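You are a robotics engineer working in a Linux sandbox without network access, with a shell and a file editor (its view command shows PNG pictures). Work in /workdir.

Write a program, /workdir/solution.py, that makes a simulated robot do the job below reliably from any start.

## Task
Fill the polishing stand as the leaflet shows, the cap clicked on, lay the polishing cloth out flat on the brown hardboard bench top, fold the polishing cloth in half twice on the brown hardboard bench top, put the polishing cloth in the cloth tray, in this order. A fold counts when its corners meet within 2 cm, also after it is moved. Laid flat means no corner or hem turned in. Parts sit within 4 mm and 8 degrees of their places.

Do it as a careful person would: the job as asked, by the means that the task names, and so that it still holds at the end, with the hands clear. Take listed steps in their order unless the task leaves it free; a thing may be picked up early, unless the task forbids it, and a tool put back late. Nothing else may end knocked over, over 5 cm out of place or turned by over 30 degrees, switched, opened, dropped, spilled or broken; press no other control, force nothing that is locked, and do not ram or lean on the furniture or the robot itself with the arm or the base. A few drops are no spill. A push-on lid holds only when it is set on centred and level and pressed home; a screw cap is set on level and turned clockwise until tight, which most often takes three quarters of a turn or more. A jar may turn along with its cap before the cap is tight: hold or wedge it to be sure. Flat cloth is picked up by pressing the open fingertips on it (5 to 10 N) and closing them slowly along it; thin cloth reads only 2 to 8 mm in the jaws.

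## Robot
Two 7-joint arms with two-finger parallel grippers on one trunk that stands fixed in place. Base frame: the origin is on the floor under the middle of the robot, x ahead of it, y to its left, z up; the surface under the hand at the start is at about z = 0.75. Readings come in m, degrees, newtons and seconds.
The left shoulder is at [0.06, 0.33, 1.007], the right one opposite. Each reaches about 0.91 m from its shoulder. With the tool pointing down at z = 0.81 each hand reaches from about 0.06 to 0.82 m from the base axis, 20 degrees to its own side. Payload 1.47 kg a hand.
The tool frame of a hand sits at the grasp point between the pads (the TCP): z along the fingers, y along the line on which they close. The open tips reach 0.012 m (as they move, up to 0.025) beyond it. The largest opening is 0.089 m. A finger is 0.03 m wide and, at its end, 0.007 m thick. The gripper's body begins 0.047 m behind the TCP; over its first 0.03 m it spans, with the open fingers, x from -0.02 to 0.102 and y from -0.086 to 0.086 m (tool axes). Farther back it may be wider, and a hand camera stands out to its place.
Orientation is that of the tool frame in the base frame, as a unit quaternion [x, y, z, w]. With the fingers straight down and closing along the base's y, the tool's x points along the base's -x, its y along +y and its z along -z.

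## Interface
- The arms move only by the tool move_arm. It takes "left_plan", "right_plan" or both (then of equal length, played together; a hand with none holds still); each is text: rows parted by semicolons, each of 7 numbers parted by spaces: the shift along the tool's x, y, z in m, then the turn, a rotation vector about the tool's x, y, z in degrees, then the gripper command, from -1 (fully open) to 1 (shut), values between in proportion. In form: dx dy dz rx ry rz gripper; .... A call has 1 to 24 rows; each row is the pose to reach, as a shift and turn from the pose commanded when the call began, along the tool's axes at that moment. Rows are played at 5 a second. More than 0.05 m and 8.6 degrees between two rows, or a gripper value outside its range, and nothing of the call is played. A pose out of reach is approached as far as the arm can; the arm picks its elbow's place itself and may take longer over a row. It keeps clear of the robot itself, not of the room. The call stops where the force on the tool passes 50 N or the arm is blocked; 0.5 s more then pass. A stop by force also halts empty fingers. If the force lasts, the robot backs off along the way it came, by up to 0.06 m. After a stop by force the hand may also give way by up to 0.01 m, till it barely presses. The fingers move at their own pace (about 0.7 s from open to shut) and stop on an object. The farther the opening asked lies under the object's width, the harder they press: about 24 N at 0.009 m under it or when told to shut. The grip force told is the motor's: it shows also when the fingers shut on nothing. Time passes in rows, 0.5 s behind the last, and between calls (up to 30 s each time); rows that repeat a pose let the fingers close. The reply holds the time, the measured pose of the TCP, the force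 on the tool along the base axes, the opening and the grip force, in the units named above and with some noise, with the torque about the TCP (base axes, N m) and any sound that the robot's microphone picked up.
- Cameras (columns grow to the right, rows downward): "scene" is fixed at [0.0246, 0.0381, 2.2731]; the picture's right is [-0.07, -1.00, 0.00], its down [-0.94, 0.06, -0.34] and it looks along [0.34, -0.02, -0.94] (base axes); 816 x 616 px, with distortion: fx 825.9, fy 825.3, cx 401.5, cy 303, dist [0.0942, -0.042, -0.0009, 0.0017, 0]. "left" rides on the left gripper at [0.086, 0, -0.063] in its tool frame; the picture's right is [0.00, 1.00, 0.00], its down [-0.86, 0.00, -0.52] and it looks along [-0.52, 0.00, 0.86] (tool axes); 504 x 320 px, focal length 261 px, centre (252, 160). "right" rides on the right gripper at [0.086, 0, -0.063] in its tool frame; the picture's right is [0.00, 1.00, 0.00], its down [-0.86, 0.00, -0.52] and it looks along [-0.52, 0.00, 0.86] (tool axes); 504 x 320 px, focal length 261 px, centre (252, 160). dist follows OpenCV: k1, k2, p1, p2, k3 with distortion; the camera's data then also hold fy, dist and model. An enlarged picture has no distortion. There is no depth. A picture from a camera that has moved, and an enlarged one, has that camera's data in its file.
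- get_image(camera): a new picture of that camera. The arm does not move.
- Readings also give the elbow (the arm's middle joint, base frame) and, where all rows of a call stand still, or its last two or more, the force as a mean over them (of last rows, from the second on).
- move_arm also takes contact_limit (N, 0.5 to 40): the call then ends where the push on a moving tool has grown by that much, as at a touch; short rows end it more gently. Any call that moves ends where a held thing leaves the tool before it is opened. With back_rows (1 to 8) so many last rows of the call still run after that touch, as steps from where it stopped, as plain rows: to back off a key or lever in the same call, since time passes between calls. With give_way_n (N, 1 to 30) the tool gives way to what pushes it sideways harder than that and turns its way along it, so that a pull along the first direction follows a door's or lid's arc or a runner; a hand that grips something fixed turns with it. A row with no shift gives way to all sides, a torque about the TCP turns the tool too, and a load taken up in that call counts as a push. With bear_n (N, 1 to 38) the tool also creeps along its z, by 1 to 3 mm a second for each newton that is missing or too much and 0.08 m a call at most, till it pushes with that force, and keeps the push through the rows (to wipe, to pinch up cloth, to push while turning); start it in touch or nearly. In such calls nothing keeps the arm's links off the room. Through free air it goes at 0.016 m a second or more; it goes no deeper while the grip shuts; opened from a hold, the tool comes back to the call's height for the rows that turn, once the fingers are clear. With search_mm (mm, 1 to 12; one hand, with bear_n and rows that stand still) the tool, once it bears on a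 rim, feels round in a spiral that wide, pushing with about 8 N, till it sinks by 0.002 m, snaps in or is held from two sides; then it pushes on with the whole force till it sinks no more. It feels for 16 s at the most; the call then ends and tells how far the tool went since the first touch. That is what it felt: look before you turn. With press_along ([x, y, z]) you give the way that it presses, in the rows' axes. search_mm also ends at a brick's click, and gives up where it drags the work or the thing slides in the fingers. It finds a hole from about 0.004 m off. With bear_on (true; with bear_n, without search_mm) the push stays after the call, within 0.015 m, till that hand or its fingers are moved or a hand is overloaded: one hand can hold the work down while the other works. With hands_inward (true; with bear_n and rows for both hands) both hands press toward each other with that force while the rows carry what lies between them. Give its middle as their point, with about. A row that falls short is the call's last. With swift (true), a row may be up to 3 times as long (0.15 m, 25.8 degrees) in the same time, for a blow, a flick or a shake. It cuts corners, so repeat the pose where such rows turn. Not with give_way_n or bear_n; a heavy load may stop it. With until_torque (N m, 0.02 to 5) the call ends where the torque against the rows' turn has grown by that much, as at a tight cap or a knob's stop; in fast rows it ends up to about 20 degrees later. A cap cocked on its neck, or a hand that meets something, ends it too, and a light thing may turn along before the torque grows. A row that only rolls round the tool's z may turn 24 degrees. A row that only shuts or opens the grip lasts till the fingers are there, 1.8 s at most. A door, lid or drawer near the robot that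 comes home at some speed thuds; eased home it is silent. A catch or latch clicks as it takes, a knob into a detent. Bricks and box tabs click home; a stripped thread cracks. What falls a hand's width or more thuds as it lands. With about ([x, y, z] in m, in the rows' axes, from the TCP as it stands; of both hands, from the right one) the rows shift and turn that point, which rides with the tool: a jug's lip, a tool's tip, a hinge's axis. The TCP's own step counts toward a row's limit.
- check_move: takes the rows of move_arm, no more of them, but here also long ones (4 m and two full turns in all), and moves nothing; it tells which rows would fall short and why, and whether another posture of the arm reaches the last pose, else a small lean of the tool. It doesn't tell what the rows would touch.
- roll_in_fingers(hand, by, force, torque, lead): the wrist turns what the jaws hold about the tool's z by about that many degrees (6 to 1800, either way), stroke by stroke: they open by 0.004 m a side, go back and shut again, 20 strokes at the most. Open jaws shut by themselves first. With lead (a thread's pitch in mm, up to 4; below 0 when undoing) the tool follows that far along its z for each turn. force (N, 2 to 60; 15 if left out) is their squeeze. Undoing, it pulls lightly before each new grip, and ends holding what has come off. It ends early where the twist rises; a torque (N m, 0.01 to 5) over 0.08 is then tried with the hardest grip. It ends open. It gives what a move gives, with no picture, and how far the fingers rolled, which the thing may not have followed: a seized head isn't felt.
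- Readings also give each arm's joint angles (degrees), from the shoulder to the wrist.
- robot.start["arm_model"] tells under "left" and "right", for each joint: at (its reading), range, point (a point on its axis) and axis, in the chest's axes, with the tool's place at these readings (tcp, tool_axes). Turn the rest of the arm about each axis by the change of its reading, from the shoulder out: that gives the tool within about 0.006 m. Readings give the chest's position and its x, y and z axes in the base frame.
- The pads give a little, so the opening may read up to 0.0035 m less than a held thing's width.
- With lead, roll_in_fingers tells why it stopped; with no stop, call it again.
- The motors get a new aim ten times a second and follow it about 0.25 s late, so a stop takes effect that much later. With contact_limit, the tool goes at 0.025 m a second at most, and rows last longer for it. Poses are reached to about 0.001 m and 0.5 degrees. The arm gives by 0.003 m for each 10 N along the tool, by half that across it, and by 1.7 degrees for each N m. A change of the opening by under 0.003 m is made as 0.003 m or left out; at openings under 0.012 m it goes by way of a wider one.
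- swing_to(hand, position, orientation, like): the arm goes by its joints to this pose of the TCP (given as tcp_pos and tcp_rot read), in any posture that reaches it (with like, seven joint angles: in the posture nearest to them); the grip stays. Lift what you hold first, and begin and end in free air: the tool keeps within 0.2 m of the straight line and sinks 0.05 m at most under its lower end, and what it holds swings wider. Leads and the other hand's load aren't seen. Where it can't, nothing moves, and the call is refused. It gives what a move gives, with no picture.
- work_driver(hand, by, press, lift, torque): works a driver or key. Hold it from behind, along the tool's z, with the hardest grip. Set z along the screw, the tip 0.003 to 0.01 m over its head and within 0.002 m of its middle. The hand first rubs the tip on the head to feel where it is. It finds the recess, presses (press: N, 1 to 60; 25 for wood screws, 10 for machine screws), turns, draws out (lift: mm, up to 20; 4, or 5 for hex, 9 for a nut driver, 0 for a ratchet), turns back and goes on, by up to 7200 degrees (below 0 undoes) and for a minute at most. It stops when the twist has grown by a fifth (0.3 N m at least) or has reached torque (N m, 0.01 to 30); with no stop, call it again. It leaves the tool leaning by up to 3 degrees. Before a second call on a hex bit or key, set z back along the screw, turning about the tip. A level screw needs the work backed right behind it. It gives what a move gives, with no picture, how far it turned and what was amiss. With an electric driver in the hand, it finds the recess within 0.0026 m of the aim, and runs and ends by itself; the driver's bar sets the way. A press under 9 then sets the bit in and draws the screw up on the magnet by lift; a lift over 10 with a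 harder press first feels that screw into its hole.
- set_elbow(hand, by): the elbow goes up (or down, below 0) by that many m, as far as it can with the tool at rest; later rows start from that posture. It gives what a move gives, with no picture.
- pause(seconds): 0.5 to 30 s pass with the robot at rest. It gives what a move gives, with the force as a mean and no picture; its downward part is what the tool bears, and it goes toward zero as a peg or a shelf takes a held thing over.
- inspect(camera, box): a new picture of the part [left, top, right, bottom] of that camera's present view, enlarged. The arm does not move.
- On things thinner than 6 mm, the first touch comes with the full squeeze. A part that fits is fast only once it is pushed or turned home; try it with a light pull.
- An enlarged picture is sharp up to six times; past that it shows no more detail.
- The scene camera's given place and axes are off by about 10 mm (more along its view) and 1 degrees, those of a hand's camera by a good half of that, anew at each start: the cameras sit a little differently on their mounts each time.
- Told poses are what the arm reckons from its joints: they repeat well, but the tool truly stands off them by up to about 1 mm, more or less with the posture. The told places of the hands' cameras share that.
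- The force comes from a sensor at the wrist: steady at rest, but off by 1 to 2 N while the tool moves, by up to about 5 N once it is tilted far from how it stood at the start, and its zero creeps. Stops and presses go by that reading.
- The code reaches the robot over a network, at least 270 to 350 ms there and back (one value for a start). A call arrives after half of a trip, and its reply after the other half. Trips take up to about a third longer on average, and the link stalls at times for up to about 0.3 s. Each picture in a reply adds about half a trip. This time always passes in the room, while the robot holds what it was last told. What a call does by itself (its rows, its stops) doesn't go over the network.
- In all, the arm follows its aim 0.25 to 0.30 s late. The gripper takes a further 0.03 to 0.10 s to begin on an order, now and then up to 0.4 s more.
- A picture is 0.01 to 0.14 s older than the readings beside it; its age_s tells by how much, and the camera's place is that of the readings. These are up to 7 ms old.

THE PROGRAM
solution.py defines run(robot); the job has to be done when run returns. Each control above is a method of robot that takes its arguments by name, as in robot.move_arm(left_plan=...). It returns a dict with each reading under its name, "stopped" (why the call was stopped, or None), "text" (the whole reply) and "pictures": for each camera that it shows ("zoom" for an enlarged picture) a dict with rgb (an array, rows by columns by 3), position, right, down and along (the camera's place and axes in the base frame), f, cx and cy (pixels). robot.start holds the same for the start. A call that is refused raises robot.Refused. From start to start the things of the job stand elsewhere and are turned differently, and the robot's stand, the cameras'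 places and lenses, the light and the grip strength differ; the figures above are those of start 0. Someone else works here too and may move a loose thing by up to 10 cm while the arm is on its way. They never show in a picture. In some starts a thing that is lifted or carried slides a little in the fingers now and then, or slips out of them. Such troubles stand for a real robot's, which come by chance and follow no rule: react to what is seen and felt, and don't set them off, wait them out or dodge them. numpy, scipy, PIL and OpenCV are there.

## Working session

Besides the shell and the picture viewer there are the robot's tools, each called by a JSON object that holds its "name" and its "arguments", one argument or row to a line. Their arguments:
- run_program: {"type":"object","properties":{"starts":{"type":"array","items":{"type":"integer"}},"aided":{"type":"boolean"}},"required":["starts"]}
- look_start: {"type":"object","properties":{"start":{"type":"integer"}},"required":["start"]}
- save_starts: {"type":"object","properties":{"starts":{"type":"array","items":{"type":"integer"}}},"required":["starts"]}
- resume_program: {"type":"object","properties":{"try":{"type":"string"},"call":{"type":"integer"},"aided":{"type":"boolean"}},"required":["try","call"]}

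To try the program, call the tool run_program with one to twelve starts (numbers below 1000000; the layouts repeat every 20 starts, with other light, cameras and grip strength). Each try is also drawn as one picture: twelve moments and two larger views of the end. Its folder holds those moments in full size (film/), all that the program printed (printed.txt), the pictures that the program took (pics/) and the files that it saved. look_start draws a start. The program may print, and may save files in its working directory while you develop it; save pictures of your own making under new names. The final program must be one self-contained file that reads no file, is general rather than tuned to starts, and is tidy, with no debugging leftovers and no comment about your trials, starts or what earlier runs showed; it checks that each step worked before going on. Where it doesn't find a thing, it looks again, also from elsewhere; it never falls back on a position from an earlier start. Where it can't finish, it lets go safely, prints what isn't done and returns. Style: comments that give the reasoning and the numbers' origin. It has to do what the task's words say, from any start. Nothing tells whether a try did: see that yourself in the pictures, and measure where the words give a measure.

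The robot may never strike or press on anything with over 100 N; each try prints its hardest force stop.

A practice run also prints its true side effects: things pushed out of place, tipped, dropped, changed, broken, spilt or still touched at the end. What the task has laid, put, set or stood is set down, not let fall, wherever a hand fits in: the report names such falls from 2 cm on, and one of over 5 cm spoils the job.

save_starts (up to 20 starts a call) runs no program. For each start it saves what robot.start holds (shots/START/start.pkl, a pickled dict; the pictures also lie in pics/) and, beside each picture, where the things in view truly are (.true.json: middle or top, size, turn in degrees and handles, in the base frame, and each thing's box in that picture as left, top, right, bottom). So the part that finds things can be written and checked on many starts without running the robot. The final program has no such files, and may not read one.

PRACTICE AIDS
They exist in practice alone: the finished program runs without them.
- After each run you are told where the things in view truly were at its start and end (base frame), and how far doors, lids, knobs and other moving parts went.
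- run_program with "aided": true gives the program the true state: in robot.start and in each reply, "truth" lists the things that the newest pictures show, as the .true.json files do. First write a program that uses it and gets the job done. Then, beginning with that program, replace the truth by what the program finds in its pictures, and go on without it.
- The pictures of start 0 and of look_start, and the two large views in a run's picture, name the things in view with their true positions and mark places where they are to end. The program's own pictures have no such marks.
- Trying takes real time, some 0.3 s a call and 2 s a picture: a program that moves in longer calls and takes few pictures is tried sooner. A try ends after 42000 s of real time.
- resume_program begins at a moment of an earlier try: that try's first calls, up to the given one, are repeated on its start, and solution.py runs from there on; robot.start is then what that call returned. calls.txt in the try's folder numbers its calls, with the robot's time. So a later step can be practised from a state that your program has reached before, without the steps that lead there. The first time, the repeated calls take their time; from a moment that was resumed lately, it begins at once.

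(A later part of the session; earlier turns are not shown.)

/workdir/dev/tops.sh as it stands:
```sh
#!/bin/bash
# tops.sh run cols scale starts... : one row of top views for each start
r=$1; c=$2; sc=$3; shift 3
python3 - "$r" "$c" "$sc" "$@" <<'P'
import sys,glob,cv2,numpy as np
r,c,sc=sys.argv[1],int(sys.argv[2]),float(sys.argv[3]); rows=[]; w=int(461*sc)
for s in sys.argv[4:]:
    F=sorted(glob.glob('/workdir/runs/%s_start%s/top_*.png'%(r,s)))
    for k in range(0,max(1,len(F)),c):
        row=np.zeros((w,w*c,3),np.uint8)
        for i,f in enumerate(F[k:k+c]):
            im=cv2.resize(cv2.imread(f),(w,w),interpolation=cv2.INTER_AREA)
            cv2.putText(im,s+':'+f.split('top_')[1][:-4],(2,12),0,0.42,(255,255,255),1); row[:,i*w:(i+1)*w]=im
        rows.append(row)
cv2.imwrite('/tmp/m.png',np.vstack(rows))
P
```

```bash
cd /workdir && dev/tops.sh 011 12 0.36 0 1 2 3 4 6 7 8 9 13 15 18; cat src/20_camera.py src/30_shapes.py
```

```text
# ----------------------------------------------------------------------------
# Pictures
# ----------------------------------------------------------------------------


# The hand camera in the tool frame, from the robot's description: its place,
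# and its right, down and along axes as columns.
CAMERA_PLACE = np.array([0.0865, 0.0, -0.0633])
CAMERA_AXES = np.array([[0.0, -0.856, -0.517], [1.0, 0.0, 0.0], [0.0, -0.517, 0.856]])


class View:
    """A hand camera's picture.

    `mount` corrects the camera's told pose: a shift in m and a rotation
    vector in radians, both along the camera's own axes. `bench` is the
    bench's colour as this camera showed it before, if known.
    """

    def __init__(self, picture, mount=np.zeros(6), opening=OPEN, bench=None):
        self.rgb = np.ascontiguousarray(picture["rgb"], np.uint8)
        self.f, self.centre = float(picture["f"]), np.array([picture["cx"], picture["cy"]], float)
        self.told_place = np.array(picture["position"], float)
        axes = np.array([picture["right"], picture["down"], picture["along"]], float).T
        self.told_axes = Rotation.from_matrix(axes).as_matrix()
        R = Rotation.from_matrix(self.told_axes @ CAMERA_AXES.T).as_matrix()
        self.tool = frame(self.told_place - R @ CAMERA_PLACE, R)
        self.opening, self.masks = opening, {}
        self.bench = bench_colour(self.rgb, bench)
        self.correct(mount)

    @cached_property
    def tone(self):
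        """Log ratios of red and of blue to green, and log green, each less the bench's.

        Measured against the bench they hardly change with exposure or colour cast.
        """
        rgb = cv2.GaussianBlur(self.rgb.astype(np.float32), (0, 0), 0.7)
        r, g, b = cv2.split(np.log((rgb + 6) / (self.bench + 6)))
        return np.dstack([r - g, b - g, g])

    def mask(self, colour):
        if colour not in self.masks:
            self.masks[colour] = self.classify(colour)
        return self.masks[colour]

    def classify(self, colour):
        """1.0 where the picture has this colour; the bounds lie between the things' measured tones."""
        r, b, g = cv2.split(self.tone)
        yellowness = -(r + b)
        # In full sun red and green clip, and yellow shows only as a lack of blue.
        lit = self.rgb[..., :2].min(axis=2).astype(np.float32)
        pale = (lit > 240) * np.clip((lit - self.rgb[..., 2] - 12) / 30, 0, 1)
        rules = {
            "bench": lambda: (np.hypot(r - 0.03, b + 0.02) < 0.14) & (yellowness < 0.1) & (g > -0.9) & (g < 0.3),
            "brown": lambda: (r > 0.11 - 0.1 * np.minimum(g, 0)) & (b > -0.11 - 0.85 * r),
            "white": lambda: (r < -0.12) & (b > 0.02) & (b < 0.36) & (yellowness < 0.2) & (g > -0.3),
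            "green": lambda: (r < -0.52) & (b < 0.08),
            "blue": lambda: (r < -0.5) & (b > 0.22) & (yellowness > 0.03),
            "navy": lambda: (b > 0.33) & (yellowness < 0.03),
            "yellow": lambda: np.maximum((yellowness > 0.33) & (r > np.interp(g, [-0.3, 0], [-0.3, -0.42])), pale),
            "wood": lambda: (yellowness > 0.1) & (yellowness < 0.36) & (b < 0.07),
            "grey": lambda: (r < -0.15) & (b > 0.12) & (np.abs(yellowness) < 0.15) & (g < 0.25),
        }
        return rules[colour]().astype(np.float32)

    @cached_property
    def clear(self):
        """1.0 where the hand's own fingers do not hide the scene."""
        clear = np.ones(self.rgb.shape[:2], np.float32)
        for low, high in finger_boxes(self.opening):
            self.fill(clear, moved(self.tool, box_corners(low, high)), 0.0)
        return cv2.erode(clear, np.ones((5, 5), np.uint8))

    def without(self, things):
        """A copy in which all that these things cover counts as unseen."""
        view = copy.copy(self)
        view.clear = self.clear.copy()
        for thing in things:
            if np.all((moved(thing.T, thing.shape.points) - self.place) @ self.axes[:, 2] > 0.01):
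                view.clear *= 1 - cv2.dilate(thing.shape.silhouette(self, thing.T), np.ones((3, 3), np.uint8))
        return view

    def fill(self, image, points, value):
        """Paint the convex outline of points in space."""
        pixels = np.clip(self.project(points), -5000, 5000)
        cv2.fillConvexPoly(image, cv2.convexHull(np.round(pixels * 8).astype(np.int32)), value, shift=3)
        return image

    def correct(self, mount):
        self.place = self.told_place + self.told_axes @ mount[:3]
        self.axes = self.told_axes @ Rotation.from_rotvec(mount[3:6]).as_matrix()

    def project(self, points):
        """Pixel indices of points; the told centre counts from the first pixel's corner."""
        local = (np.asarray(points, float) - self.place) @ self.axes
        return self.f * local[..., :2] / np.maximum(local[..., 2:], 1e-4) + self.centre - 0.5

    def rays(self, pixels):
        flat = (np.asarray(pixels, float) + 0.5 - self.centre) / self.f
        return np.concatenate([flat, np.ones_like(flat[..., :1])], -1) @ self.axes.T

    def on_plane(self, pixels, z):
        rays = self.rays(pixels)
        return self.place + rays * ((z - self.place[2]) / np.minimum(rays[..., 2:], -1e-3))

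    def sees(self, points, margin=2):
        """Which points are in the picture and not behind a finger."""
        uv = self.project(points)
        rows, columns = self.rgb.shape[:2]
        inside = ((uv[..., 0] >= margin) & (uv[..., 0] <= columns - 1 - margin)
                  & (uv[..., 1] >= margin) & (uv[..., 1] <= rows - 1 - margin))
        u, v = np.moveaxis(np.where(inside[..., None], uv, 0).round().astype(int), -1, 0)
        return inside & (self.clear[v, u] > 0)

    def sample(self, image, points):
        """Values of `image` where a 2-D array of points appears."""
        uv = self.project(points).astype(np.float32)
        return cv2.remap(image, uv[..., 0], uv[..., 1], cv2.INTER_LINEAR, borderMode=cv2.BORDER_CONSTANT)


class Chart:
    """A raster on a level plane: rows run along the base's x, columns along y."""

    def __init__(self, low, high, cell):
        self.low, self.cell = np.array(low, float), cell
        self.shape = tuple(np.ceil((np.array(high) - self.low) / cell).astype(int) + 1)

    def points(self, z):
        i, j = np.indices(self.shape)
        return np.stack([self.low[0] + i * self.cell, self.low[1] + j * self.cell, np.full(self.shape, z)], -1)

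    def place(self, pixels):
        """Base x, y of OpenCV's (column, row) pairs."""
        return self.low + np.asarray(pixels, float)[..., ::-1] * self.cell

    def pixel(self, xy):
        return ((np.asarray(xy, float)[..., :2] - self.low) / self.cell)[..., ::-1]

    def lookup(self, image, xy):
        index = self.pixel(xy)[..., ::-1]
        return ndimage.map_coordinates(image, np.moveaxis(index, -1, 0), order=1, mode="nearest")


def camera_pose(place, yaw, pitch=CAMERA_LEAN):
    """The tool pose that puts the hand's camera at `place`."""
    R = tool(yaw, pitch)
    return np.asarray(place, float) - R @ CAMERA_PLACE, R


def aimed_pose(target, yaw, pitch, distance):
    """The tool pose from which the hand's camera looks straight at `target`."""
    return camera_pose(target - distance * tool(yaw, pitch) @ CAMERA_AXES[:, 2], yaw, pitch)


def bench_colour(image, known=None):
    """The bench's colour in a picture: the commonest reddish brown, or the one like `known`."""
    rgb = image[::4, ::4].reshape(-1, 3).astype(np.float32) + 1
    red, blue = np.log(rgb[:, 0] / rgb[:, 1]), np.log(rgb[:, 2] / rgb[:, 1])
    brown = (red > 0.15) & (red < 0.6) & (blue > -0.5) & (blue < 0.0) & (rgb[:, 1] > 45)
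    if known is not None:
        # The wood and the cloth are yellower than the bench at any exposure.
        brown &= np.abs(red + blue - math.log(known[0] * known[2] / known[1] ** 2)) < 0.07
    if brown.sum() < 100:
        return np.array([175.0, 125.0, 100.0], np.float32) if known is None else known
    for _ in range(3):
        near = np.hypot(red - np.median(red[brown]), blue - np.median(blue[brown])) < 0.12
        brown = brown & near if (brown & near).any() else brown
    return np.median(rgb[brown], axis=0)


def bench_grain(view, chart, z):
    """The bench's mottling laid out on the chart, and where it is to be trusted."""
    tone = view.tone
    plain = cv2.erode(view.mask("bench"), np.ones((5, 5), np.uint8))
    points = chart.points(z)
    weight = (view.sample(plain, points) > 0.99).astype(np.float32)
    grey = view.sample(np.ascontiguousarray(tone[..., 2] + 0.3 * (tone[..., 0] + tone[..., 1])), points)

    def smooth(sigma):
        return (cv2.GaussianBlur(grey * weight, (0, 0), sigma)
                / np.maximum(cv2.GaussianBlur(weight, (0, 0), sigma), 1e-3))

    # Shadows move with the arm. Their edges are far stronger than the grain.
    grain = smooth(1.0) - smooth(4.0)
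    strong = np.abs(grain) > 5 * np.median(np.abs(grain[weight > 0])) + 0.01 if weight.any() else weight > 0
    weight *= 1 - cv2.dilate(strong.astype(np.uint8), np.ones((7, 7), np.uint8))
    return grain * weight, weight


def grain_matches(views, z, reach):
    """Pixels of pairs of views that show the same spot of the bench."""
    middle = np.mean([v.on_plane(v.centre, z)[:2] for v in views], axis=0)
    chart = Chart(middle - 0.3, middle + 0.3, 0.0015)
    grains = [bench_grain(v, chart, z) for v in views]
    half, matches = 18, []
    grid = range(half + reach, min(chart.shape) - half - reach, 26)
    for a in range(len(views)):
        for b in range(a + 1, len(views)):
            spots = []
            for i in grid:
                for j in grid:
                    patch = np.s_[i - half:i + half + 1, j - half:j + half + 1]
                    if min(grains[a][1][patch].mean(), grains[b][1][patch].mean()) < 0.8:
                        continue
                    around = grains[b][0][i - half - reach:i + half + reach + 1, j - half - reach:j + half + reach + 1]
                    score = cv2.matchTemplate(around, grains[a][0][patch], cv2.TM_CCOEFF_NORMED)
                    _, best, _, (x, y) = cv2.minMaxLoc(score)
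                    if best > 0.5 and 0 < x < 2 * reach and 0 < y < 2 * reach:
                        spots.append([[j, i], [j + x - reach + peak_shift(*score[y, x - 1:x + 2]),
                                               i + y - reach + peak_shift(*score[y - 1:y + 2, x])]])
            if spots:
                xy = chart.place(spots)
                points = np.dstack([xy, np.full(xy.shape[:2], z)])
                matches.append((a, b, views[a].project(points[:, 0]), views[b].project(points[:, 1])))
    return matches


def peak_shift(before, best, after):
    """Where a parabola through three samples peaks, from the middle one."""
    return 0.5 * (before - after) / min(before - 2 * best + after, -1e-9)


def fit_mount(views, z, doubt=0.01):
    """The camera's error of mounting and the bench's height, from views turned every way.

    With the right figures, all views put a spot of the bench at one place.
    Returns them with the number of matches that agree within a millimetre.
    `doubt` is by how much the given height may be off.
    """
    x, agreed = np.zeros(7), 0
    # The shift and the turn are what the robot's description allows for.
    expected = np.r_[[0.005] * 3, [0.01] * 3, doubt]

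    def misfit(x, matches):
        for v in views:
            v.correct(x)
        return np.concatenate([(views[a].on_plane(p, z + x[6]) - views[b].on_plane(q, z + x[6]))[:, :2]
                               for a, b, p, q in matches])

    for reach, scale in ((14, 0.002), (4, 0.0006)):
        matches = grain_matches(views, z + x[6], reach)
        if not matches:
            break
        x = optimize.least_squares(lambda x: np.r_[misfit(x, matches).ravel() / scale, x / expected],
                                   x, loss="cauchy", x_scale=expected).x
        agreed = int((np.linalg.norm(misfit(x, matches), axis=1) < 0.001).sum())
    return x[:6], z + x[6], agreed


def polyline(corners, spacing, closed=True):
    """Points along straight edges, clear of the corners, and their directions."""
    corners = np.asarray(corners, float)
    points, tangents = [], []
    for a, b in zip(corners, np.roll(corners, -1, axis=0) if closed else corners[1:]):
        count = max(1, round(np.linalg.norm(b - a) / spacing))
        points.append(a + np.outer((np.arange(count) + 0.5) / count, b - a))
        tangents.append(np.tile(unit(b - a), (count, 1)))
    return np.concatenate(points), np.concatenate(tangents)


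def circle(xy, radius, z, count=24):
    angle = np.arange(count) * 2 * np.pi / count
    return np.c_[xy[0] + radius * np.cos(angle), xy[1] + radius * np.sin(angle), np.full(count, z)]


def rectangle(xy, half_x, half_y, z):
    return np.array([[xy[0] + a * half_x, xy[1] + b * half_y, z] for a, b in ((-1, -1), (1, -1), (1, 1), (-1, 1))])


def join(edges):
    return tuple(np.concatenate(column) for column in zip(*edges))


def find_edges(view, points, tangents, reach):
    """The strongest step of colour within `reach` m across each point of a model's edge.

    Returns where it lies, the direction across it, and its strength.
    """
    pixels = view.project(points)
    along = view.project(points + 1e-4 * tangents) - pixels
    across = along[:, ::-1] * [1, -1] / np.maximum(np.linalg.norm(along, axis=1, keepdims=True), 1e-9)
    span = max(2.0, reach * view.f / np.median((points - view.place) @ view.axes[:, 2]))
    steps = np.arange(-math.ceil(2 * span) - 3, math.ceil(2 * span) + 4) / 2
    uv = (pixels[:, None] + steps[None, :, None] * across[:, None]).astype(np.float32)
    image = cv2.GaussianBlur(view.rgb.astype(np.float32), (0, 0), 0.7)
    profile = cv2.remap(image, uv[..., 0], uv[..., 1], cv2.INTER_LINEAR, borderMode=cv2.BORDER_REPLICATE)
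    slope, steps = np.linalg.norm(profile[:, 4:] - profile[:, :-4], axis=2), steps[2:-2]
    peak = (slope[:, 1:-1] >= slope[:, :-2]) & (slope[:, 1:-1] > slope[:, 2:])
    merit = peak * np.sqrt(slope[:, 1:-1]) * np.exp(-0.5 * (steps[1:-1] / span) ** 2)
    row, k = np.arange(len(points)), merit.argmax(axis=1) + 1
    before, best, after = slope[row, k - 1], slope[row, k], slope[row, k + 1]
    offset = steps[k] + 0.25 * (before - after) / np.minimum(before - 2 * best + after, -1e-6)
    strength = np.where(peak[row, k - 1], best, 0.0)
    return pixels + np.where(strength > 0, offset, 0.0)[:, None] * across, across, strength
# ----------------------------------------------------------------------------
# The rigid things, and how they are found
# ----------------------------------------------------------------------------


class Shape:
    """A thing's model about the middle of its foot.

    solids: convex point clouds whose outlines are looked for. marks: level
    outlines on top of it. symmetry: the turn in degrees that changes nothing.
    """

    def __init__(self, name, colour, solids, marks, symmetry):
        self.name, self.colour, self.solids, self.marks, self.symmetry = name, colour, solids, marks, symmetry
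        self.points = np.concatenate(solids)
        self.height = self.points[:, 2].max()
        self.width = 2 * self.points[:, 1].max()

    @cached_property
    def cloud(self):
        """Points about 4 mm apart on the thing's surface, to keep the hand clear of."""
        clouds = [self.points] + [mark - [0, 0, drop] for mark in self.marks
                                  for drop in np.arange(0, mark[0, 2], 0.008)]
        for solid in self.solids:
            steps = [np.linspace(low, high, math.ceil((high - low) / 0.004) + 1)
                     for low, high in zip(solid.min(axis=0), solid.max(axis=0))]
            grid = np.stack(np.meshgrid(*steps), -1).reshape(-1, 3)
            faces = spatial.ConvexHull(solid).equations
            depth = -(grid @ faces[:, :3].T + faces[:, 3]).max(axis=1)
            clouds.append(grid[(depth > -0.001) & (depth < 0.002)])
        return np.concatenate(clouds)

    def edges(self, view, T):
        """Points and directions, in the thing's own frame, of the edges that the view shows."""
        spacing = max(0.003, self.width / 40)
        hulls = [cv2.convexHull(view.project(moved(T, s)).astype(np.float32), returnPoints=False)[:, 0]
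                 for s in self.solids]
        outlines = [view.project(moved(T, s[hull])).astype(np.float32) for s, hull in zip(self.solids, hulls)]
        edges = []
        for k, (solid, hull) in enumerate(zip(self.solids, hulls)):
            points, tangents = polyline(solid[hull], spacing)
            keep = [all(cv2.pointPolygonTest(other, (float(u), float(v)), True) < -1
                        for j, other in enumerate(outlines) if j != k)
                    for u, v in view.project(moved(T, points))]
            edges.append((points[keep], tangents[keep]))
        eye = moved(np.linalg.inv(T), view.place)
        edges += [polyline(mark, spacing) for mark in self.marks if eye[2] > mark[0, 2] + 0.01]
        points, tangents = join(edges)
        seen = view.sees(moved(T, points))
        return points[seen], tangents[seen]

    def silhouette(self, view, T):
        image = np.zeros(view.rgb.shape[:2], np.float32)
        for solid in self.solids:
            view.fill(image, moved(T, solid), 1.0)
        return image


class Thing:
    """A shape and where it was last seen."""

    def __init__(self, shape, T):
        self.shape, self.T = shape, T

    @property
    def middle(self):
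        return moved(self.T, [0, 0, self.shape.height / 2])

    @property
    def cloud(self):
        return moved(self.T, self.shape.cloud)


def lathe(*profile, xy=(0.0, 0.0)):
    """A round solid from pairs of radius and height."""
    return np.concatenate([circle(xy, radius, z) for radius, z in profile])


def bar(colour):
    return Shape(colour + " bar", colour, [box_corners([-0.0123, -0.0123, 0.0], [0.0123, 0.0123, 0.06])],
                 [rectangle([0, 0], 0.0121, 0.0121, 0.06)], 90)


# Sizes in m, triangulated from calibrated hand camera pictures.
BARS = [bar(colour) for colour in ("brown", "white", "green", "blue")]     # the leaflet's order
WHEEL = Shape("felt wheel", "white", [lathe((0.0152, 0.0), (0.017, 0.002), (0.017, 0.018), (0.0152, 0.02))],
              [circle([0, 0], 0.004, 0.02, 12)], 0)
BOTTLE = Shape("bottle", "navy", [lathe((0.0195, 0.002), (0.0195, 0.063), (0.017, 0.070), (0.011, 0.077)),
                                  lathe((0.0087, 0.078), (0.0087, 0.091))], [], 0)
CAP = Shape("cap", "yellow", [lathe((0.012, 0.0), (0.012, 0.017))], [], 0)

# The stand's own frame has the pockets behind (+x), the ring on the right (-y).
PLATE_TOP, BLOCK_TOP, RING_TOP, PEG_TOP = 0.008, 0.030, 0.032, 0.038
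POCKETS = [(0.032, y) for y in (0.090, 0.048, 0.006, -0.036)]               # in the order of BARS
PEGS = [(-0.034, y) for y in (0.081, 0.027, -0.027, -0.081)]
RING = (0.030, -0.084)
STAND = Shape("stand", "wood",
              [box_corners([-0.0595, -0.1145, 0.002], [0.0595, 0.1145, 0.0075]),
               box_corners([0.011, -0.057, PLATE_TOP], [0.053, 0.111, BLOCK_TOP]),
               lathe((0.0245, PLATE_TOP), (0.0245, RING_TOP), xy=RING)],
              [rectangle([0.032, 0.027], 0.021, 0.084, BLOCK_TOP), circle(RING, 0.0245, RING_TOP)]
              + [rectangle(xy, 0.0145, 0.0145, BLOCK_TOP) for xy in POCKETS]
              + [circle(xy, 0.0026, PEG_TOP - 0.001, 12) for xy in PEGS], 360)
TRAY_FLOOR = 0.004
TRAY_HALF, TRAY_TOP = 0.115, 0.030
TRAY = Shape("tray", "grey", [np.concatenate([lathe((0.008, 0.002), (0.008, TRAY_TOP), xy=xy) for xy in
                                              rectangle([0, 0], TRAY_HALF - 0.008, TRAY_HALF - 0.008, 0)])], [], 90)


def fit_pose(shape, T, views, slack, reaches=(0.004, 0.002, 0.001), axes=None):
    """Refine a thing's pose until its model's edges lie on the pictures'.

    `slack` tells how far it may shift (m) along and turn (radians) about each
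    of `axes`, the base's by default. Returns the pose and the share of the
    model's edge that is found where it should be.
    """
    slack = np.asarray(slack, float)
    free = slack > 0
    axes = np.eye(3) if axes is None else axes
    pivot = moved(T, [0, 0, shape.height / 2])

    def pose(x):
        step = np.zeros(6)
        step[free] = x * slack[free]
        R = Rotation.from_rotvec(axes @ step[3:]).as_matrix()
        return frame(pivot + axes @ step[:3] - R @ pivot, R) @ T

    def misfit(x, found):
        now = pose(x)
        return np.concatenate([((view.project(moved(now, points)) - pixels) * across).sum(axis=1)
                               for view, points, pixels, across, _ in found])

    x = np.zeros(free.sum())
    for reach in reaches:
        found, now = [], pose(x)
        for view in views:
            points, tangents = shape.edges(view, now)
            if len(points) > 5:
                found.append((view, points, *find_edges(view, moved(now, points), tangents @ now[:3, :3].T, reach)))
        if not found:
            return T, 0.0
        # Steps of colour under 12 grey levels are grain; from 36 on they count in full.
        weight = np.clip((np.concatenate([entry[4] for entry in found]) - 12) / 24, 0, 1)
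        pixel = np.mean([view.f / np.linalg.norm(view.place - pivot) for view, *_ in found])
        scale = max(0.6, 0.4 * reach * pixel)
        for _ in range(4):
            error = misfit(x, found)
            J = np.array([(misfit(x + 1e-3 * e, found) - error) / 1e-3 for e in np.eye(len(x))]).T
            w = weight / (scale ** 2 + error ** 2)
            x = x - np.linalg.solve(J.T @ (J * w[:, None]) + np.eye(len(x)), J.T @ (w * error) + x)
    return pose(x), float(np.mean(weight * (np.abs(misfit(x, found)) < max(1.0, 0.0008 * pixel))))


ON_BENCH = (0.01, 0.01, 0, 0, 0, 0.3)       # slack of a thing that rests on a level top


def colour_match(shape, T, views):
    """How much of the thing's outline has its colour, less how much of the strip round it has."""
    inside, around = [], []
    for view in views:
        body, mask = shape.silhouette(view, T), view.mask(shape.colour)
        core = cv2.erode(body, np.ones((3, 3), np.uint8)) * view.clear > 0
        strip = (cv2.dilate(body, np.ones((11, 11), np.uint8)) - cv2.dilate(body, np.ones((5, 5), np.uint8)))
        if core.sum() > 0.5 * body.sum() > 10:
            inside.append(mask[core].mean())
            around.append(mask[strip > 0].mean())
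    return float(np.mean(inside) - np.mean(around)) if inside else 0.0


def votes(views, colour, chart, z):
    """For each cell at height z, the share of the views that show the colour there."""
    points = chart.points(z)
    seen = sum(view.sample(view.clear, points) for view in views)
    return sum(view.sample(view.mask(colour) * view.clear, points) for view in views) / np.maximum(seen, 1.5)


def peaks(score, chart, least, apart, count):
    """The best places of a chart, at least `apart` from each other."""
    score, places = score.copy(), []
    while len(places) < count and score.max() > least:
        i, j = np.unravel_index(score.argmax(), score.shape)
        places.append(chart.place([j, i]))
        cv2.circle(score, (int(j), int(i)), round(apart / chart.cell), -1.0, -1)
    return places


def disc_mean(image, chart, outer, inner=0.0):
    n = math.ceil(outer / chart.cell)
    radius = np.hypot(*np.mgrid[-n:n + 1, -n:n + 1]) * chart.cell
    kernel = ((radius <= outer) & (radius >= inner)).astype(np.float32)
    return cv2.filter2D(image, -1, kernel / kernel.sum())


def best_pose(shape, guesses, views, slack=ON_BENCH, reaches=(0.004, 0.002, 0.001), axes=None):
    """The best fit from several first guesses, rated by edges and colour alike."""
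    fits = [fit_pose(shape, T, views, slack, reaches, axes) for T in guesses]
    T, edges = max(fits, key=lambda fit: fit[1])
    return T, math.sqrt(edges * max(colour_match(shape, T, views), 0.0))


def nearest_views(views, point, count=3):
    showing = [view for view in views if view.sees(np.asarray(point), 12)]
    return sorted(showing, key=lambda view: np.linalg.norm(view.place - point))[:count]


def find_standing(shape, views, chart, z, within, count):
    """Poses and ratings of upright parts: columns of the colour with none round their tops."""
    top = min(shape.height - 0.003, 0.06)
    levels = [votes(views, shape.colour, chart, z + h) for h in (0.35 * top, top)]
    radius = shape.width / 2
    score = (disc_mean(np.minimum(*levels), chart, 0.8 * radius)
             - disc_mean(levels[1], chart, 1.4 * radius + 0.008, 1.4 * radius + 0.002))
    found = []
    for xy in peaks(score * within, chart, 0.15, shape.width, count):
        yaws = range(0, shape.symmetry, 22) if shape.symmetry else [0]
        found.append(best_pose(shape, [frame(at(xy, z), turn(UP, yaw)) for yaw in yaws],
                               nearest_views(views, at(xy, z + top))))
    return found


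def find_fixture(shape, views, chart, z, within):
    """Pose and rating of the stand or the tray: a rectangle of its colour on the bench."""
    colour = votes(views, shape.colour, chart, z + 0.015) * within
    half = shape.points[:, :2].max(axis=0)
    n = math.ceil((np.linalg.norm(half) + 0.02) / chart.cell)
    offsets = np.stack(np.mgrid[-n:n + 1, -n:n + 1], -1) * chart.cell
    options = []
    for yaw in range(0, min(shape.symmetry, 180), 5):
        beyond = (np.abs(offsets @ turn(UP, yaw)[:2, :2]) - half).max(axis=-1)
        inside, around = beyond < 0, (beyond > 0.004) & (beyond < 0.02)
        score = cv2.filter2D(colour, -1, (inside / inside.sum() - 0.5 * around / around.sum()).astype(np.float32),
                             borderType=cv2.BORDER_CONSTANT)
        options.append((score.max(), yaw, peaks(score, chart, -1.0, 0.1, 1)[0]))
    _, yaw, xy = max(options, key=lambda option: option[0])
    guesses = [frame(at(xy, z), turn(UP, yaw + flip)) for flip in ((0, 180) if shape.symmetry > 180 else (0,))]
    return best_pose(shape, guesses, nearest_views(views, at(xy, z), 4), reaches=(0.01, 0.005, 0.002, 0.001))
```

View /tmp/m.png

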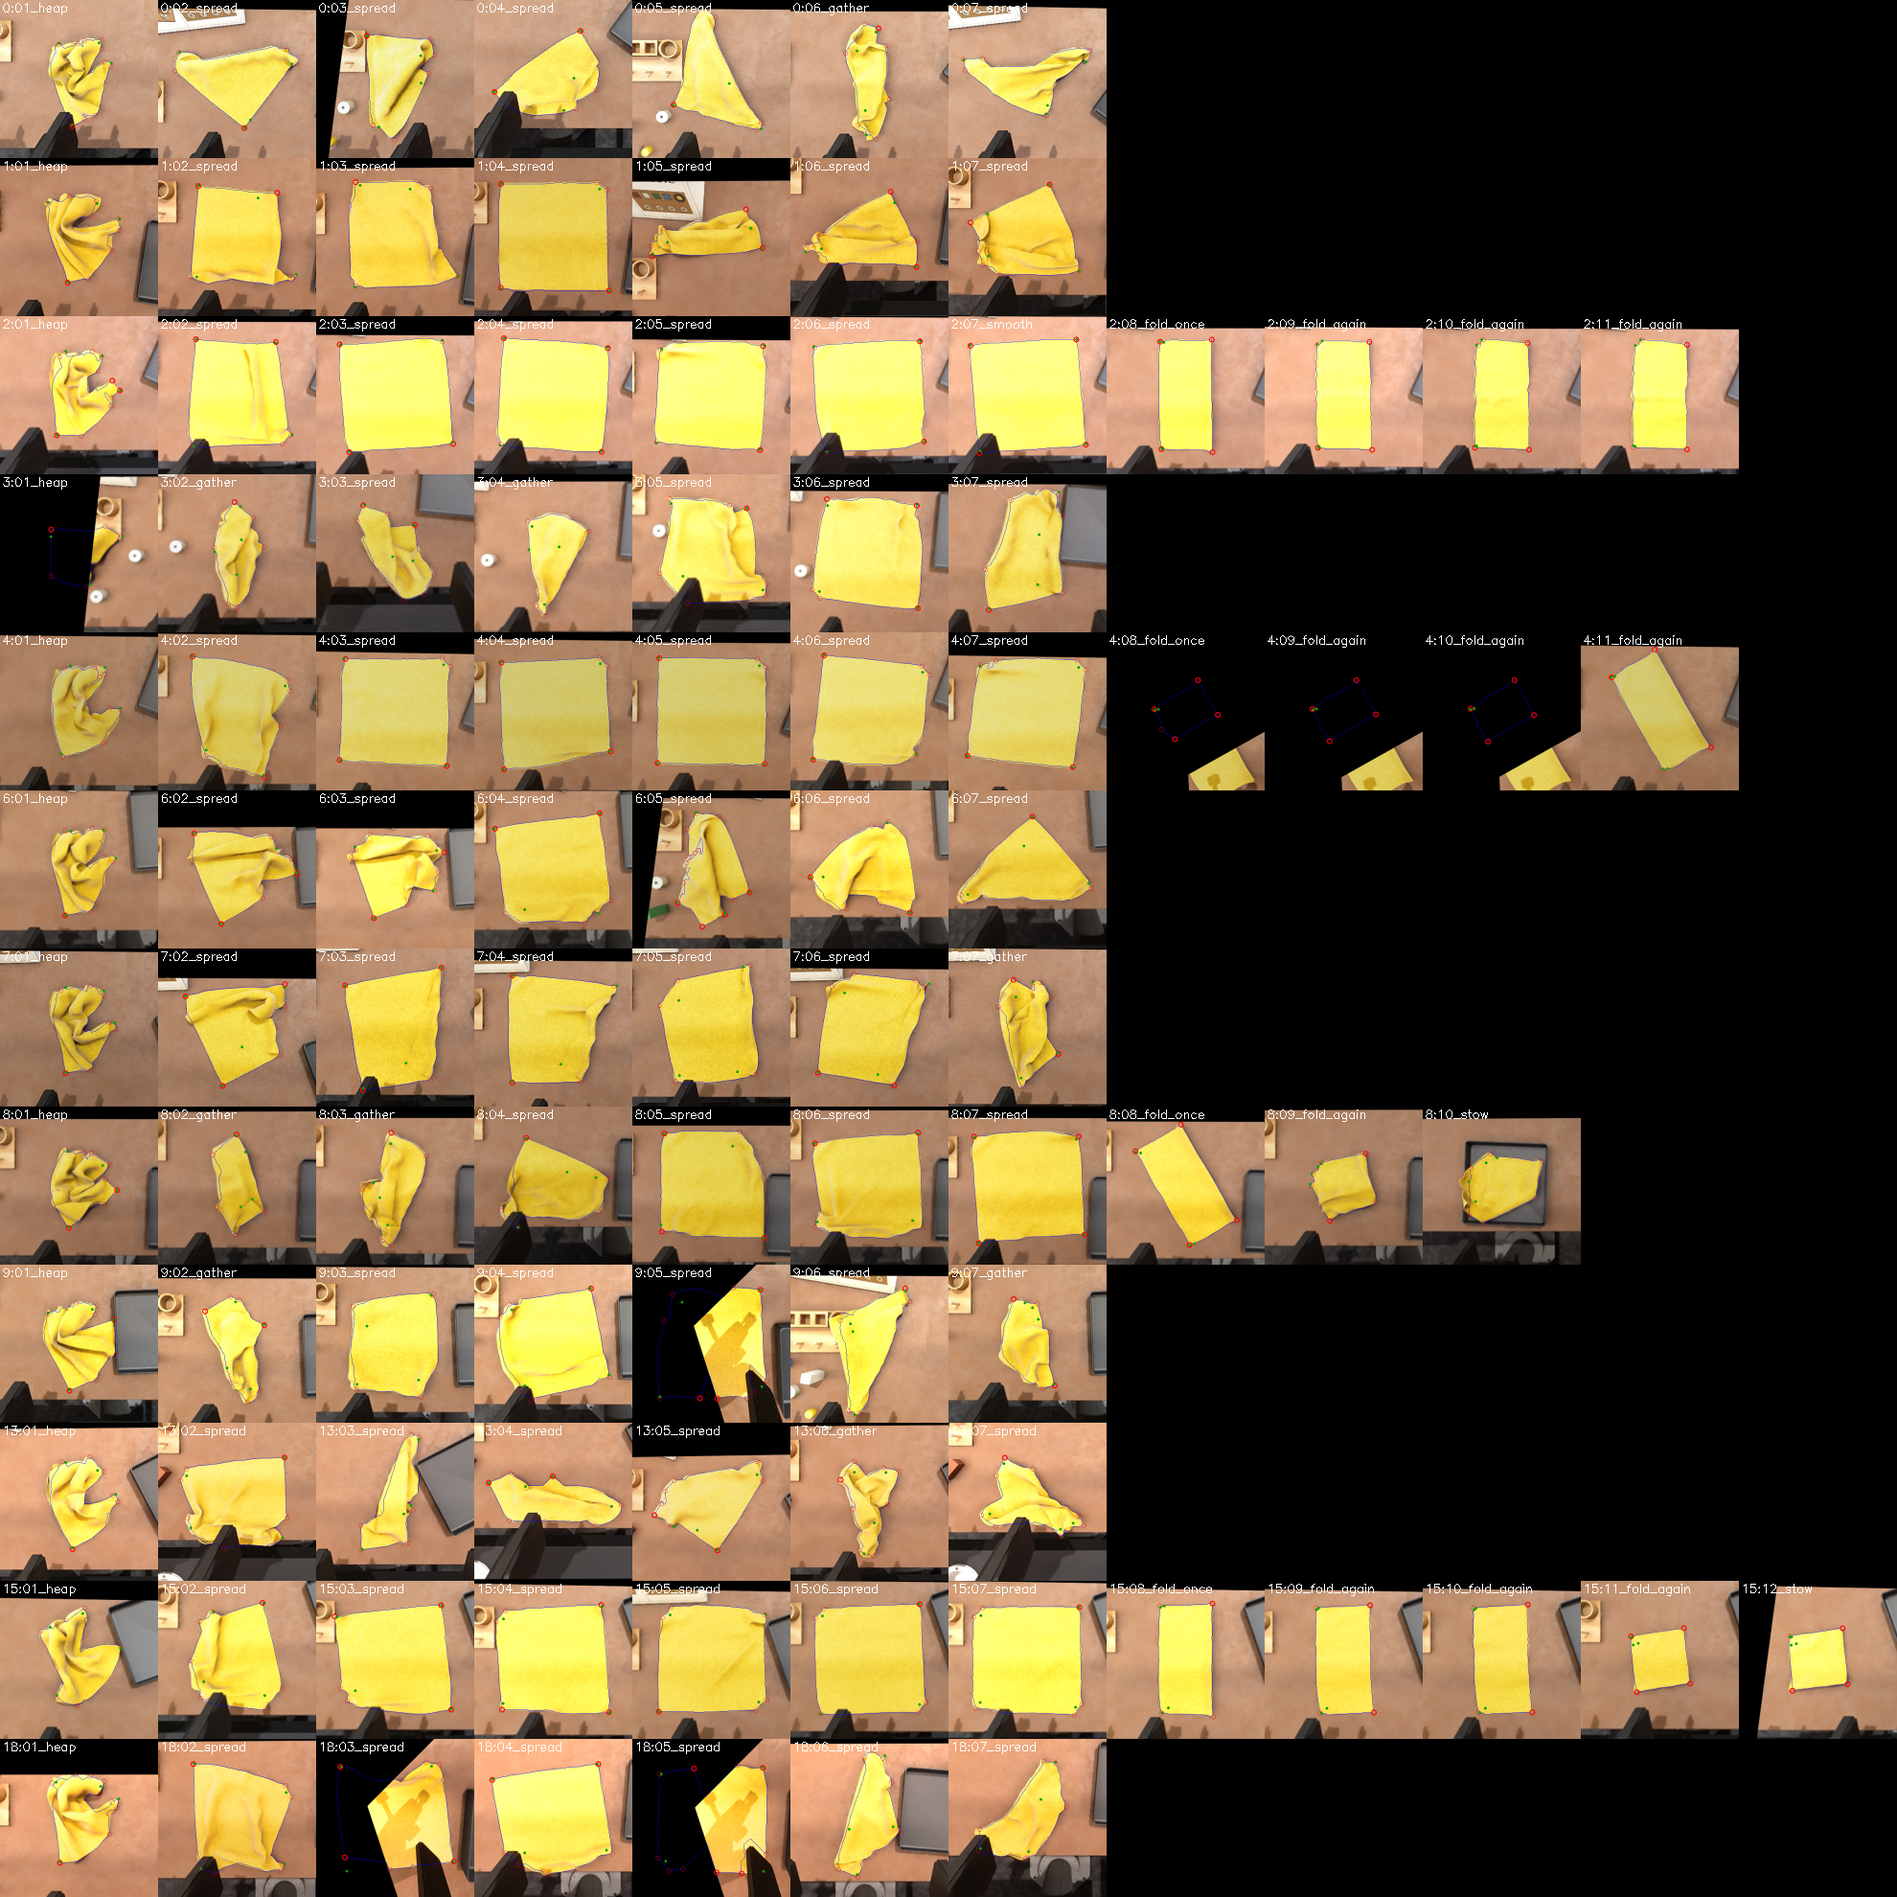

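```bash
cd /workdir && dev/tops.sh 011 4 1.0 15 4; cp /tmp/m.png /tmp/m1.png; python3 - <<'P'
import cv2
im=cv2.imread('/tmp/m1.png'); w=461
cv2.imwrite('/tmp/m1.png', cv2.vconcat([im[:2*w], im[3*w:5*w]]))
P
grep -v "found\|refit\|grasp merit" runs/011_start15/log.txt | cut -c1-260
```

```text
calibrate [-0.0053 -0.0016  0.0044  0.0052 -0.0104 -0.0079] 0.7496144397850888 222
stand [0.5351 0.3469 0.7496] 0.1361535462549153 0.914233458808218
calibrate [-0.0052 -0.0023  0.0042  0.0037 -0.0107 -0.0079] 0.7500429937616336 475
stand [0.5352 0.3469 0.75  ] 0.09049013330242338 0.8852965724356755
leaflet [0.676 0.04  0.664 0.456]
   SHORT clock: 119.8 |         left hand out of reach, approached as far as the arm can: row 14 (row 14: the arm is stretched; short by 0.014 m and 1.0 degrees) |         left joints allow a turn about the tool's z of: [160.0, -200.0] | chest position: [0.000
   SHORT clock: 122.0 |         left hand out of reach, approached as far as the arm can: row 6 (row 6: the arm is stretched; short by 0.01 m and 0.0 degrees) |         left joints allow a turn about the tool's z of: [160.0, -190.0] | chest position: [-0.0, -0
   HEARD call 49 thud ['heard: thud']
   SHORT clock: 124.7 |         left hand out of reach, approached as far as the arm can: row 2 (row 2: the arm is stretched; short by 0.018 m and 0.0 degrees) |         left joints allow a turn about the tool's z of: [160.0, -190.0] | chest position: [-0.0, -
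cleared 4 124.7
   SHORT clock: 125.9 |         left hand out of reach, approached as far as the arm can: row 1 (row 1: the arm is stretched; short by 0.041 m and 0.0 degrees) |         left joints allow a turn about the tool's z of: [160.0, -200.0] | chest position: [-0.0, -
right mount [-0.0074 -0.0003  0.004   0.003  -0.0135  0.0063] 133
tray [ 0.5344 -0.2798] 19.919538629035127 0.7539831914257801
site [0.4552 0.0469] [0.01  0.035] -0.40264347857190264
VARIANT 10 release 1 crease air 0
   SHORT clock: 149.4 |         left hand out of reach, approached as far as the arm can: row 1 (row 1: the arm is stretched; short by 0.012 m and 0.0 degrees) |         left joints allow a turn about the tool's z of: [160.0, -200.0] | right joints allow a tur
LOOK heap t=156 n=70 area 0.352 sides 214 165 152 222 diag 285 240 wav 89 whole True flat False flaws 1.9 2.4 2.3 1.6
  TRUE open 0.36 top 68 sides 103 151 232 200 diag 215 251 at [[97, 84, 1], [137, -11, 1], [36, -121, 21], [-102, 65, 1]]
  spread cost 5.6 sense 1 angle -74 [-27.4226  42.5453] [ 45. 160.] [0. 0.] [0.5311 0.0251] [ 0.3683 -0.0219]
   differs 0.00 0.07
   landed l h 3.9 F 5 r h 1.6 F 7
   pinch l w 6.5 r w 2.4
   taut at 168 pull 4.0 w 5.1 2.4
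   laid None 0.0051 0.0024
LOOK spread t=197 n=87 area 0.640 sides 260 192 237 222 diag 312 334 wav 50 whole True flat False flaws 2.2 0.9 2.1 1.7
  TRUE open 0.64 top 43 sides 207 150 269 182 diag 288 287 at [[-63, 99, 1], [141, 71, 18], [166, -76, 1], [-103, -79, 1]]
  spread cost 4.8 sense 1 angle 92 [-65.9422  59.8068] [-135.  -45.] [0. 0.] [ 0.2718 -0.0036] [0.5156 0.0064]
   differs 0.00 0.01
   landed l h 1.9 F 8 r h 1.7 F 9
   pinch l w 2.4 r w 2.4
   taut at 244 pull 1.7 w 2.4 2.4
   laid None 0.0024 0.0024
LOOK spread t=243 n=104 area 0.951 sides 306 313 250 304 diag 435 391 wav 22 whole True flat False flaws 1.2 1.1 1.3
  TRUE open 0.93 top 20 sides 307 302 284 222 diag 427 354 at [[125, 171, 18], [158, -134, 1], [-143, -161, 5], [-90, 118, 1]]
  spread cost 3.1 sense 1 angle 95 [-38.4536  49.3722] [-135.  -45.] [0. 0.] [ 0.3059 -0.0758] [ 0.5548 -0.0524]
   differs 0.00 0.01
   landed l h 1.7 F 7 r h 1.6 F 8
   pinch l w 2.7 r w 2.7
   taut at 257 pull 1.4 w 2.4 2.7
   laid None 0.0024 0.0027
LOOK spread t=290 n=122 area 0.987 sides 314 286 287 313 diag 425 422 wav 22 whole True flat False flaws 1.4 0.9 2.3 2.7 1.1
  TRUE open 0.97 top 19 sides 311 311 247 291 diag 406 412 at [[158, -141, 17], [-152, -162, 1], [-126, 148, 1], [121, 147, 1]]
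  spread cost 3.3 sense -1 angle 5 [-65.0575  49.8468] [-45.  45.] [-6.  0.] [0.5509 0.1841] [ 0.5725 -0.0535]
   differs 0.02 0.02
   landed l h 2.9 F 8 r h 1.7 F 7
   pinch l w 3.2 r w 2.4
   taut at 235 pull 6.2 w 2.7 2.4
   laid None 0.0027 0.0024
LOOK spread t=334 n=141 area 0.956 sides 285 280 274 308 diag 419 391 wav 27 whole True flat False flaws 2.5 2.3 2.7 2.9 1.0
  TRUE open 0.93 top 18 sides 257 294 284 278 diag 422 363 at [[133, -157, 1], [-123, -138, 1], [-151, 155, 1], [131, 121, 1]]
  spread cost 3.7 sense 1 angle 3 [ 45.3752 113.688 ] [ 45. 135.] [0. 0.] [0.3832 0.1494] [ 0.3954 -0.0917]
   differs 0.01 0.01
   landed l h 1.8 F 10 r h 2.1 F 8
   pinch l w 2.7 r w 2.4
   taut at 237 pull 5.6 w 2.7 2.4
   laid None 0.0027 0.0024
LOOK spread t=378 n=157 area 1.003 sides 284 316 307 281 diag 429 409 wav 24 whole True flat False flaws 2.3 2.9 1.5 2.9 2.9 1.6
  TRUE open 0.99 top 8 sides 292 289 285 284 diag 428 384 at [[162, -144, 1], [-130, -146, 1], [-157, 142, 2], [128, 138, 1]]
  spread cost 4.3 sense 1 angle 2 [ 50.3573 116.4954] [ 45. 135.] [0. 0.] [0.3049 0.1512] [ 0.313  -0.0896]
   differs 0.02 0.01
   landed l h 1.7 F 10 r h 1.9 F 10
   pinch l w 2.4 r w 2.7
   taut at 235 pull 5.5 w 2.4 2.7
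   laid None 0.0024 0.0027
LOOK spread t=423 n=173 area 0.989 sides 316 309 267 289 diag 411 422 wav 24 whole True flat False flaws 2.4 1.2 2.8 2.8 1.9
  TRUE open 0.97 top 17 sides 292 278 254 287 diag 400 385 at [[155, -150, 1], [-137, -140, 1], [-123, 138, 1], [131, 136, 1]]
  fold angle 90 to 90 start 0.230 [0. 0.] [0. 0.] [0.2962 0.0464] [0.5692 0.0464]
   differs 0.00 0.00
   landed l h 1.8 F 9 r h 1.6 F 9
   pinch l w 5.9 r w 2.7
   taut at 284 pull 1.0 w 2.4 2.7
   laid None 0.0024 0.0024
LOOK fold_once t=467 n=187 area 0.509 sides 330 154 306 153 diag 354 352 wav 8 whole True flat False flaws 1.9 1.3 1.8 1.6
  TRUE open 0.52 top 18 sides 297 23 307 12 diag 311 294 at [[157, 64, 3], [-140, 52, 5], [-154, 70, 2], [153, 75, 1]]
FOLD2 0.06 14
  fold angle 0 to 0 start 0.230 [ 90.2822 -89.7178] [-8. -8.] [0.4525 0.089 ] [ 0.4531 -0.0302]
   differs 0.06 0.00
   landed l h 3.4 F 14 r h 2.9 F 12
   pinch l w 3.2 r w 4.9
LOOK fold_again t=500 n=198 area 0.510 sides 314 158 301 158 diag 349 342 wav 12 whole True flat False flaws 1.4 1.1 2.1 1.9
  TRUE open 0.51 top 9 sides 294 21 302 8 diag 307 290 at [[152, 73, 2], [-141, 49, 5], [-155, 65, 3], [147, 79, 1]]
FOLD2 0.06 7
  fold angle 2 to 0 start 0.230 [ 91.8677 -88.1323] [0. 0.] [0.4524 0.0884] [ 0.4564 -0.0346]
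   differs 0.00 0.00
   landed l h 2.7 F 9 r h 2.1 F 8
   pinch l w 4.1 r w 4.3
LOOK fold_again t=532 n=208 area 0.508 sides 315 159 297 157 diag 341 347 wav 9 whole True flat False flaws 1.2 1.3 1.9 1.8
  TRUE open 0.51 top 10 sides 293 21 300 7 diag 305 289 at [[151, 76, 1], [-141, 49, 5], [-154, 65, 3], [146, 81, 1]]
FOLD2 0.075 10
  fold angle 2 to 0 start 0.230 [ 92.3294 -87.6706] [-8. -8.] [0.4535 0.088 ] [ 0.4585 -0.0339]
   differs 0.01 0.01
   landed l h 3.8 F 10 r h 2.9 F 10
   pinch l w 4.3 r w 4.3
   taut at 131 pull 1.5 w 4.3 4.3
   laid None 0.0043 0.0043
LOOK fold_again t=570 n=222 area 0.268 sides 157 162 156 164 diag 231 221 wav 5 whole True flat False flaws 1.1 1.0 1.5 1.1
  TRUE open 0.27 top 21 sides 27 16 22 3 diag 24 26 at [[68, 82, 1], [49, 63, 1], [44, 78, 1], [66, 82, 3]]
STOW [-0. -1.]
   differs 0.00 0.00
  scoop h 0.2 w 1.1
LOOK stow t=598 n=237 area 0.267 sides 161 164 155 159 diag 233 218 wav 5 whole True flat False flaws 1.5 1.4 1.7 1.1
  TRUE open 0.27 top 22 sides 28 16 24 5 diag 25 24 at [[69, 81, 1], [48, 63, 1], [44, 78, 1], [68, 77, 3]]
tray off [-107.2125  331.6117]
end 597.7 36.424309014
```

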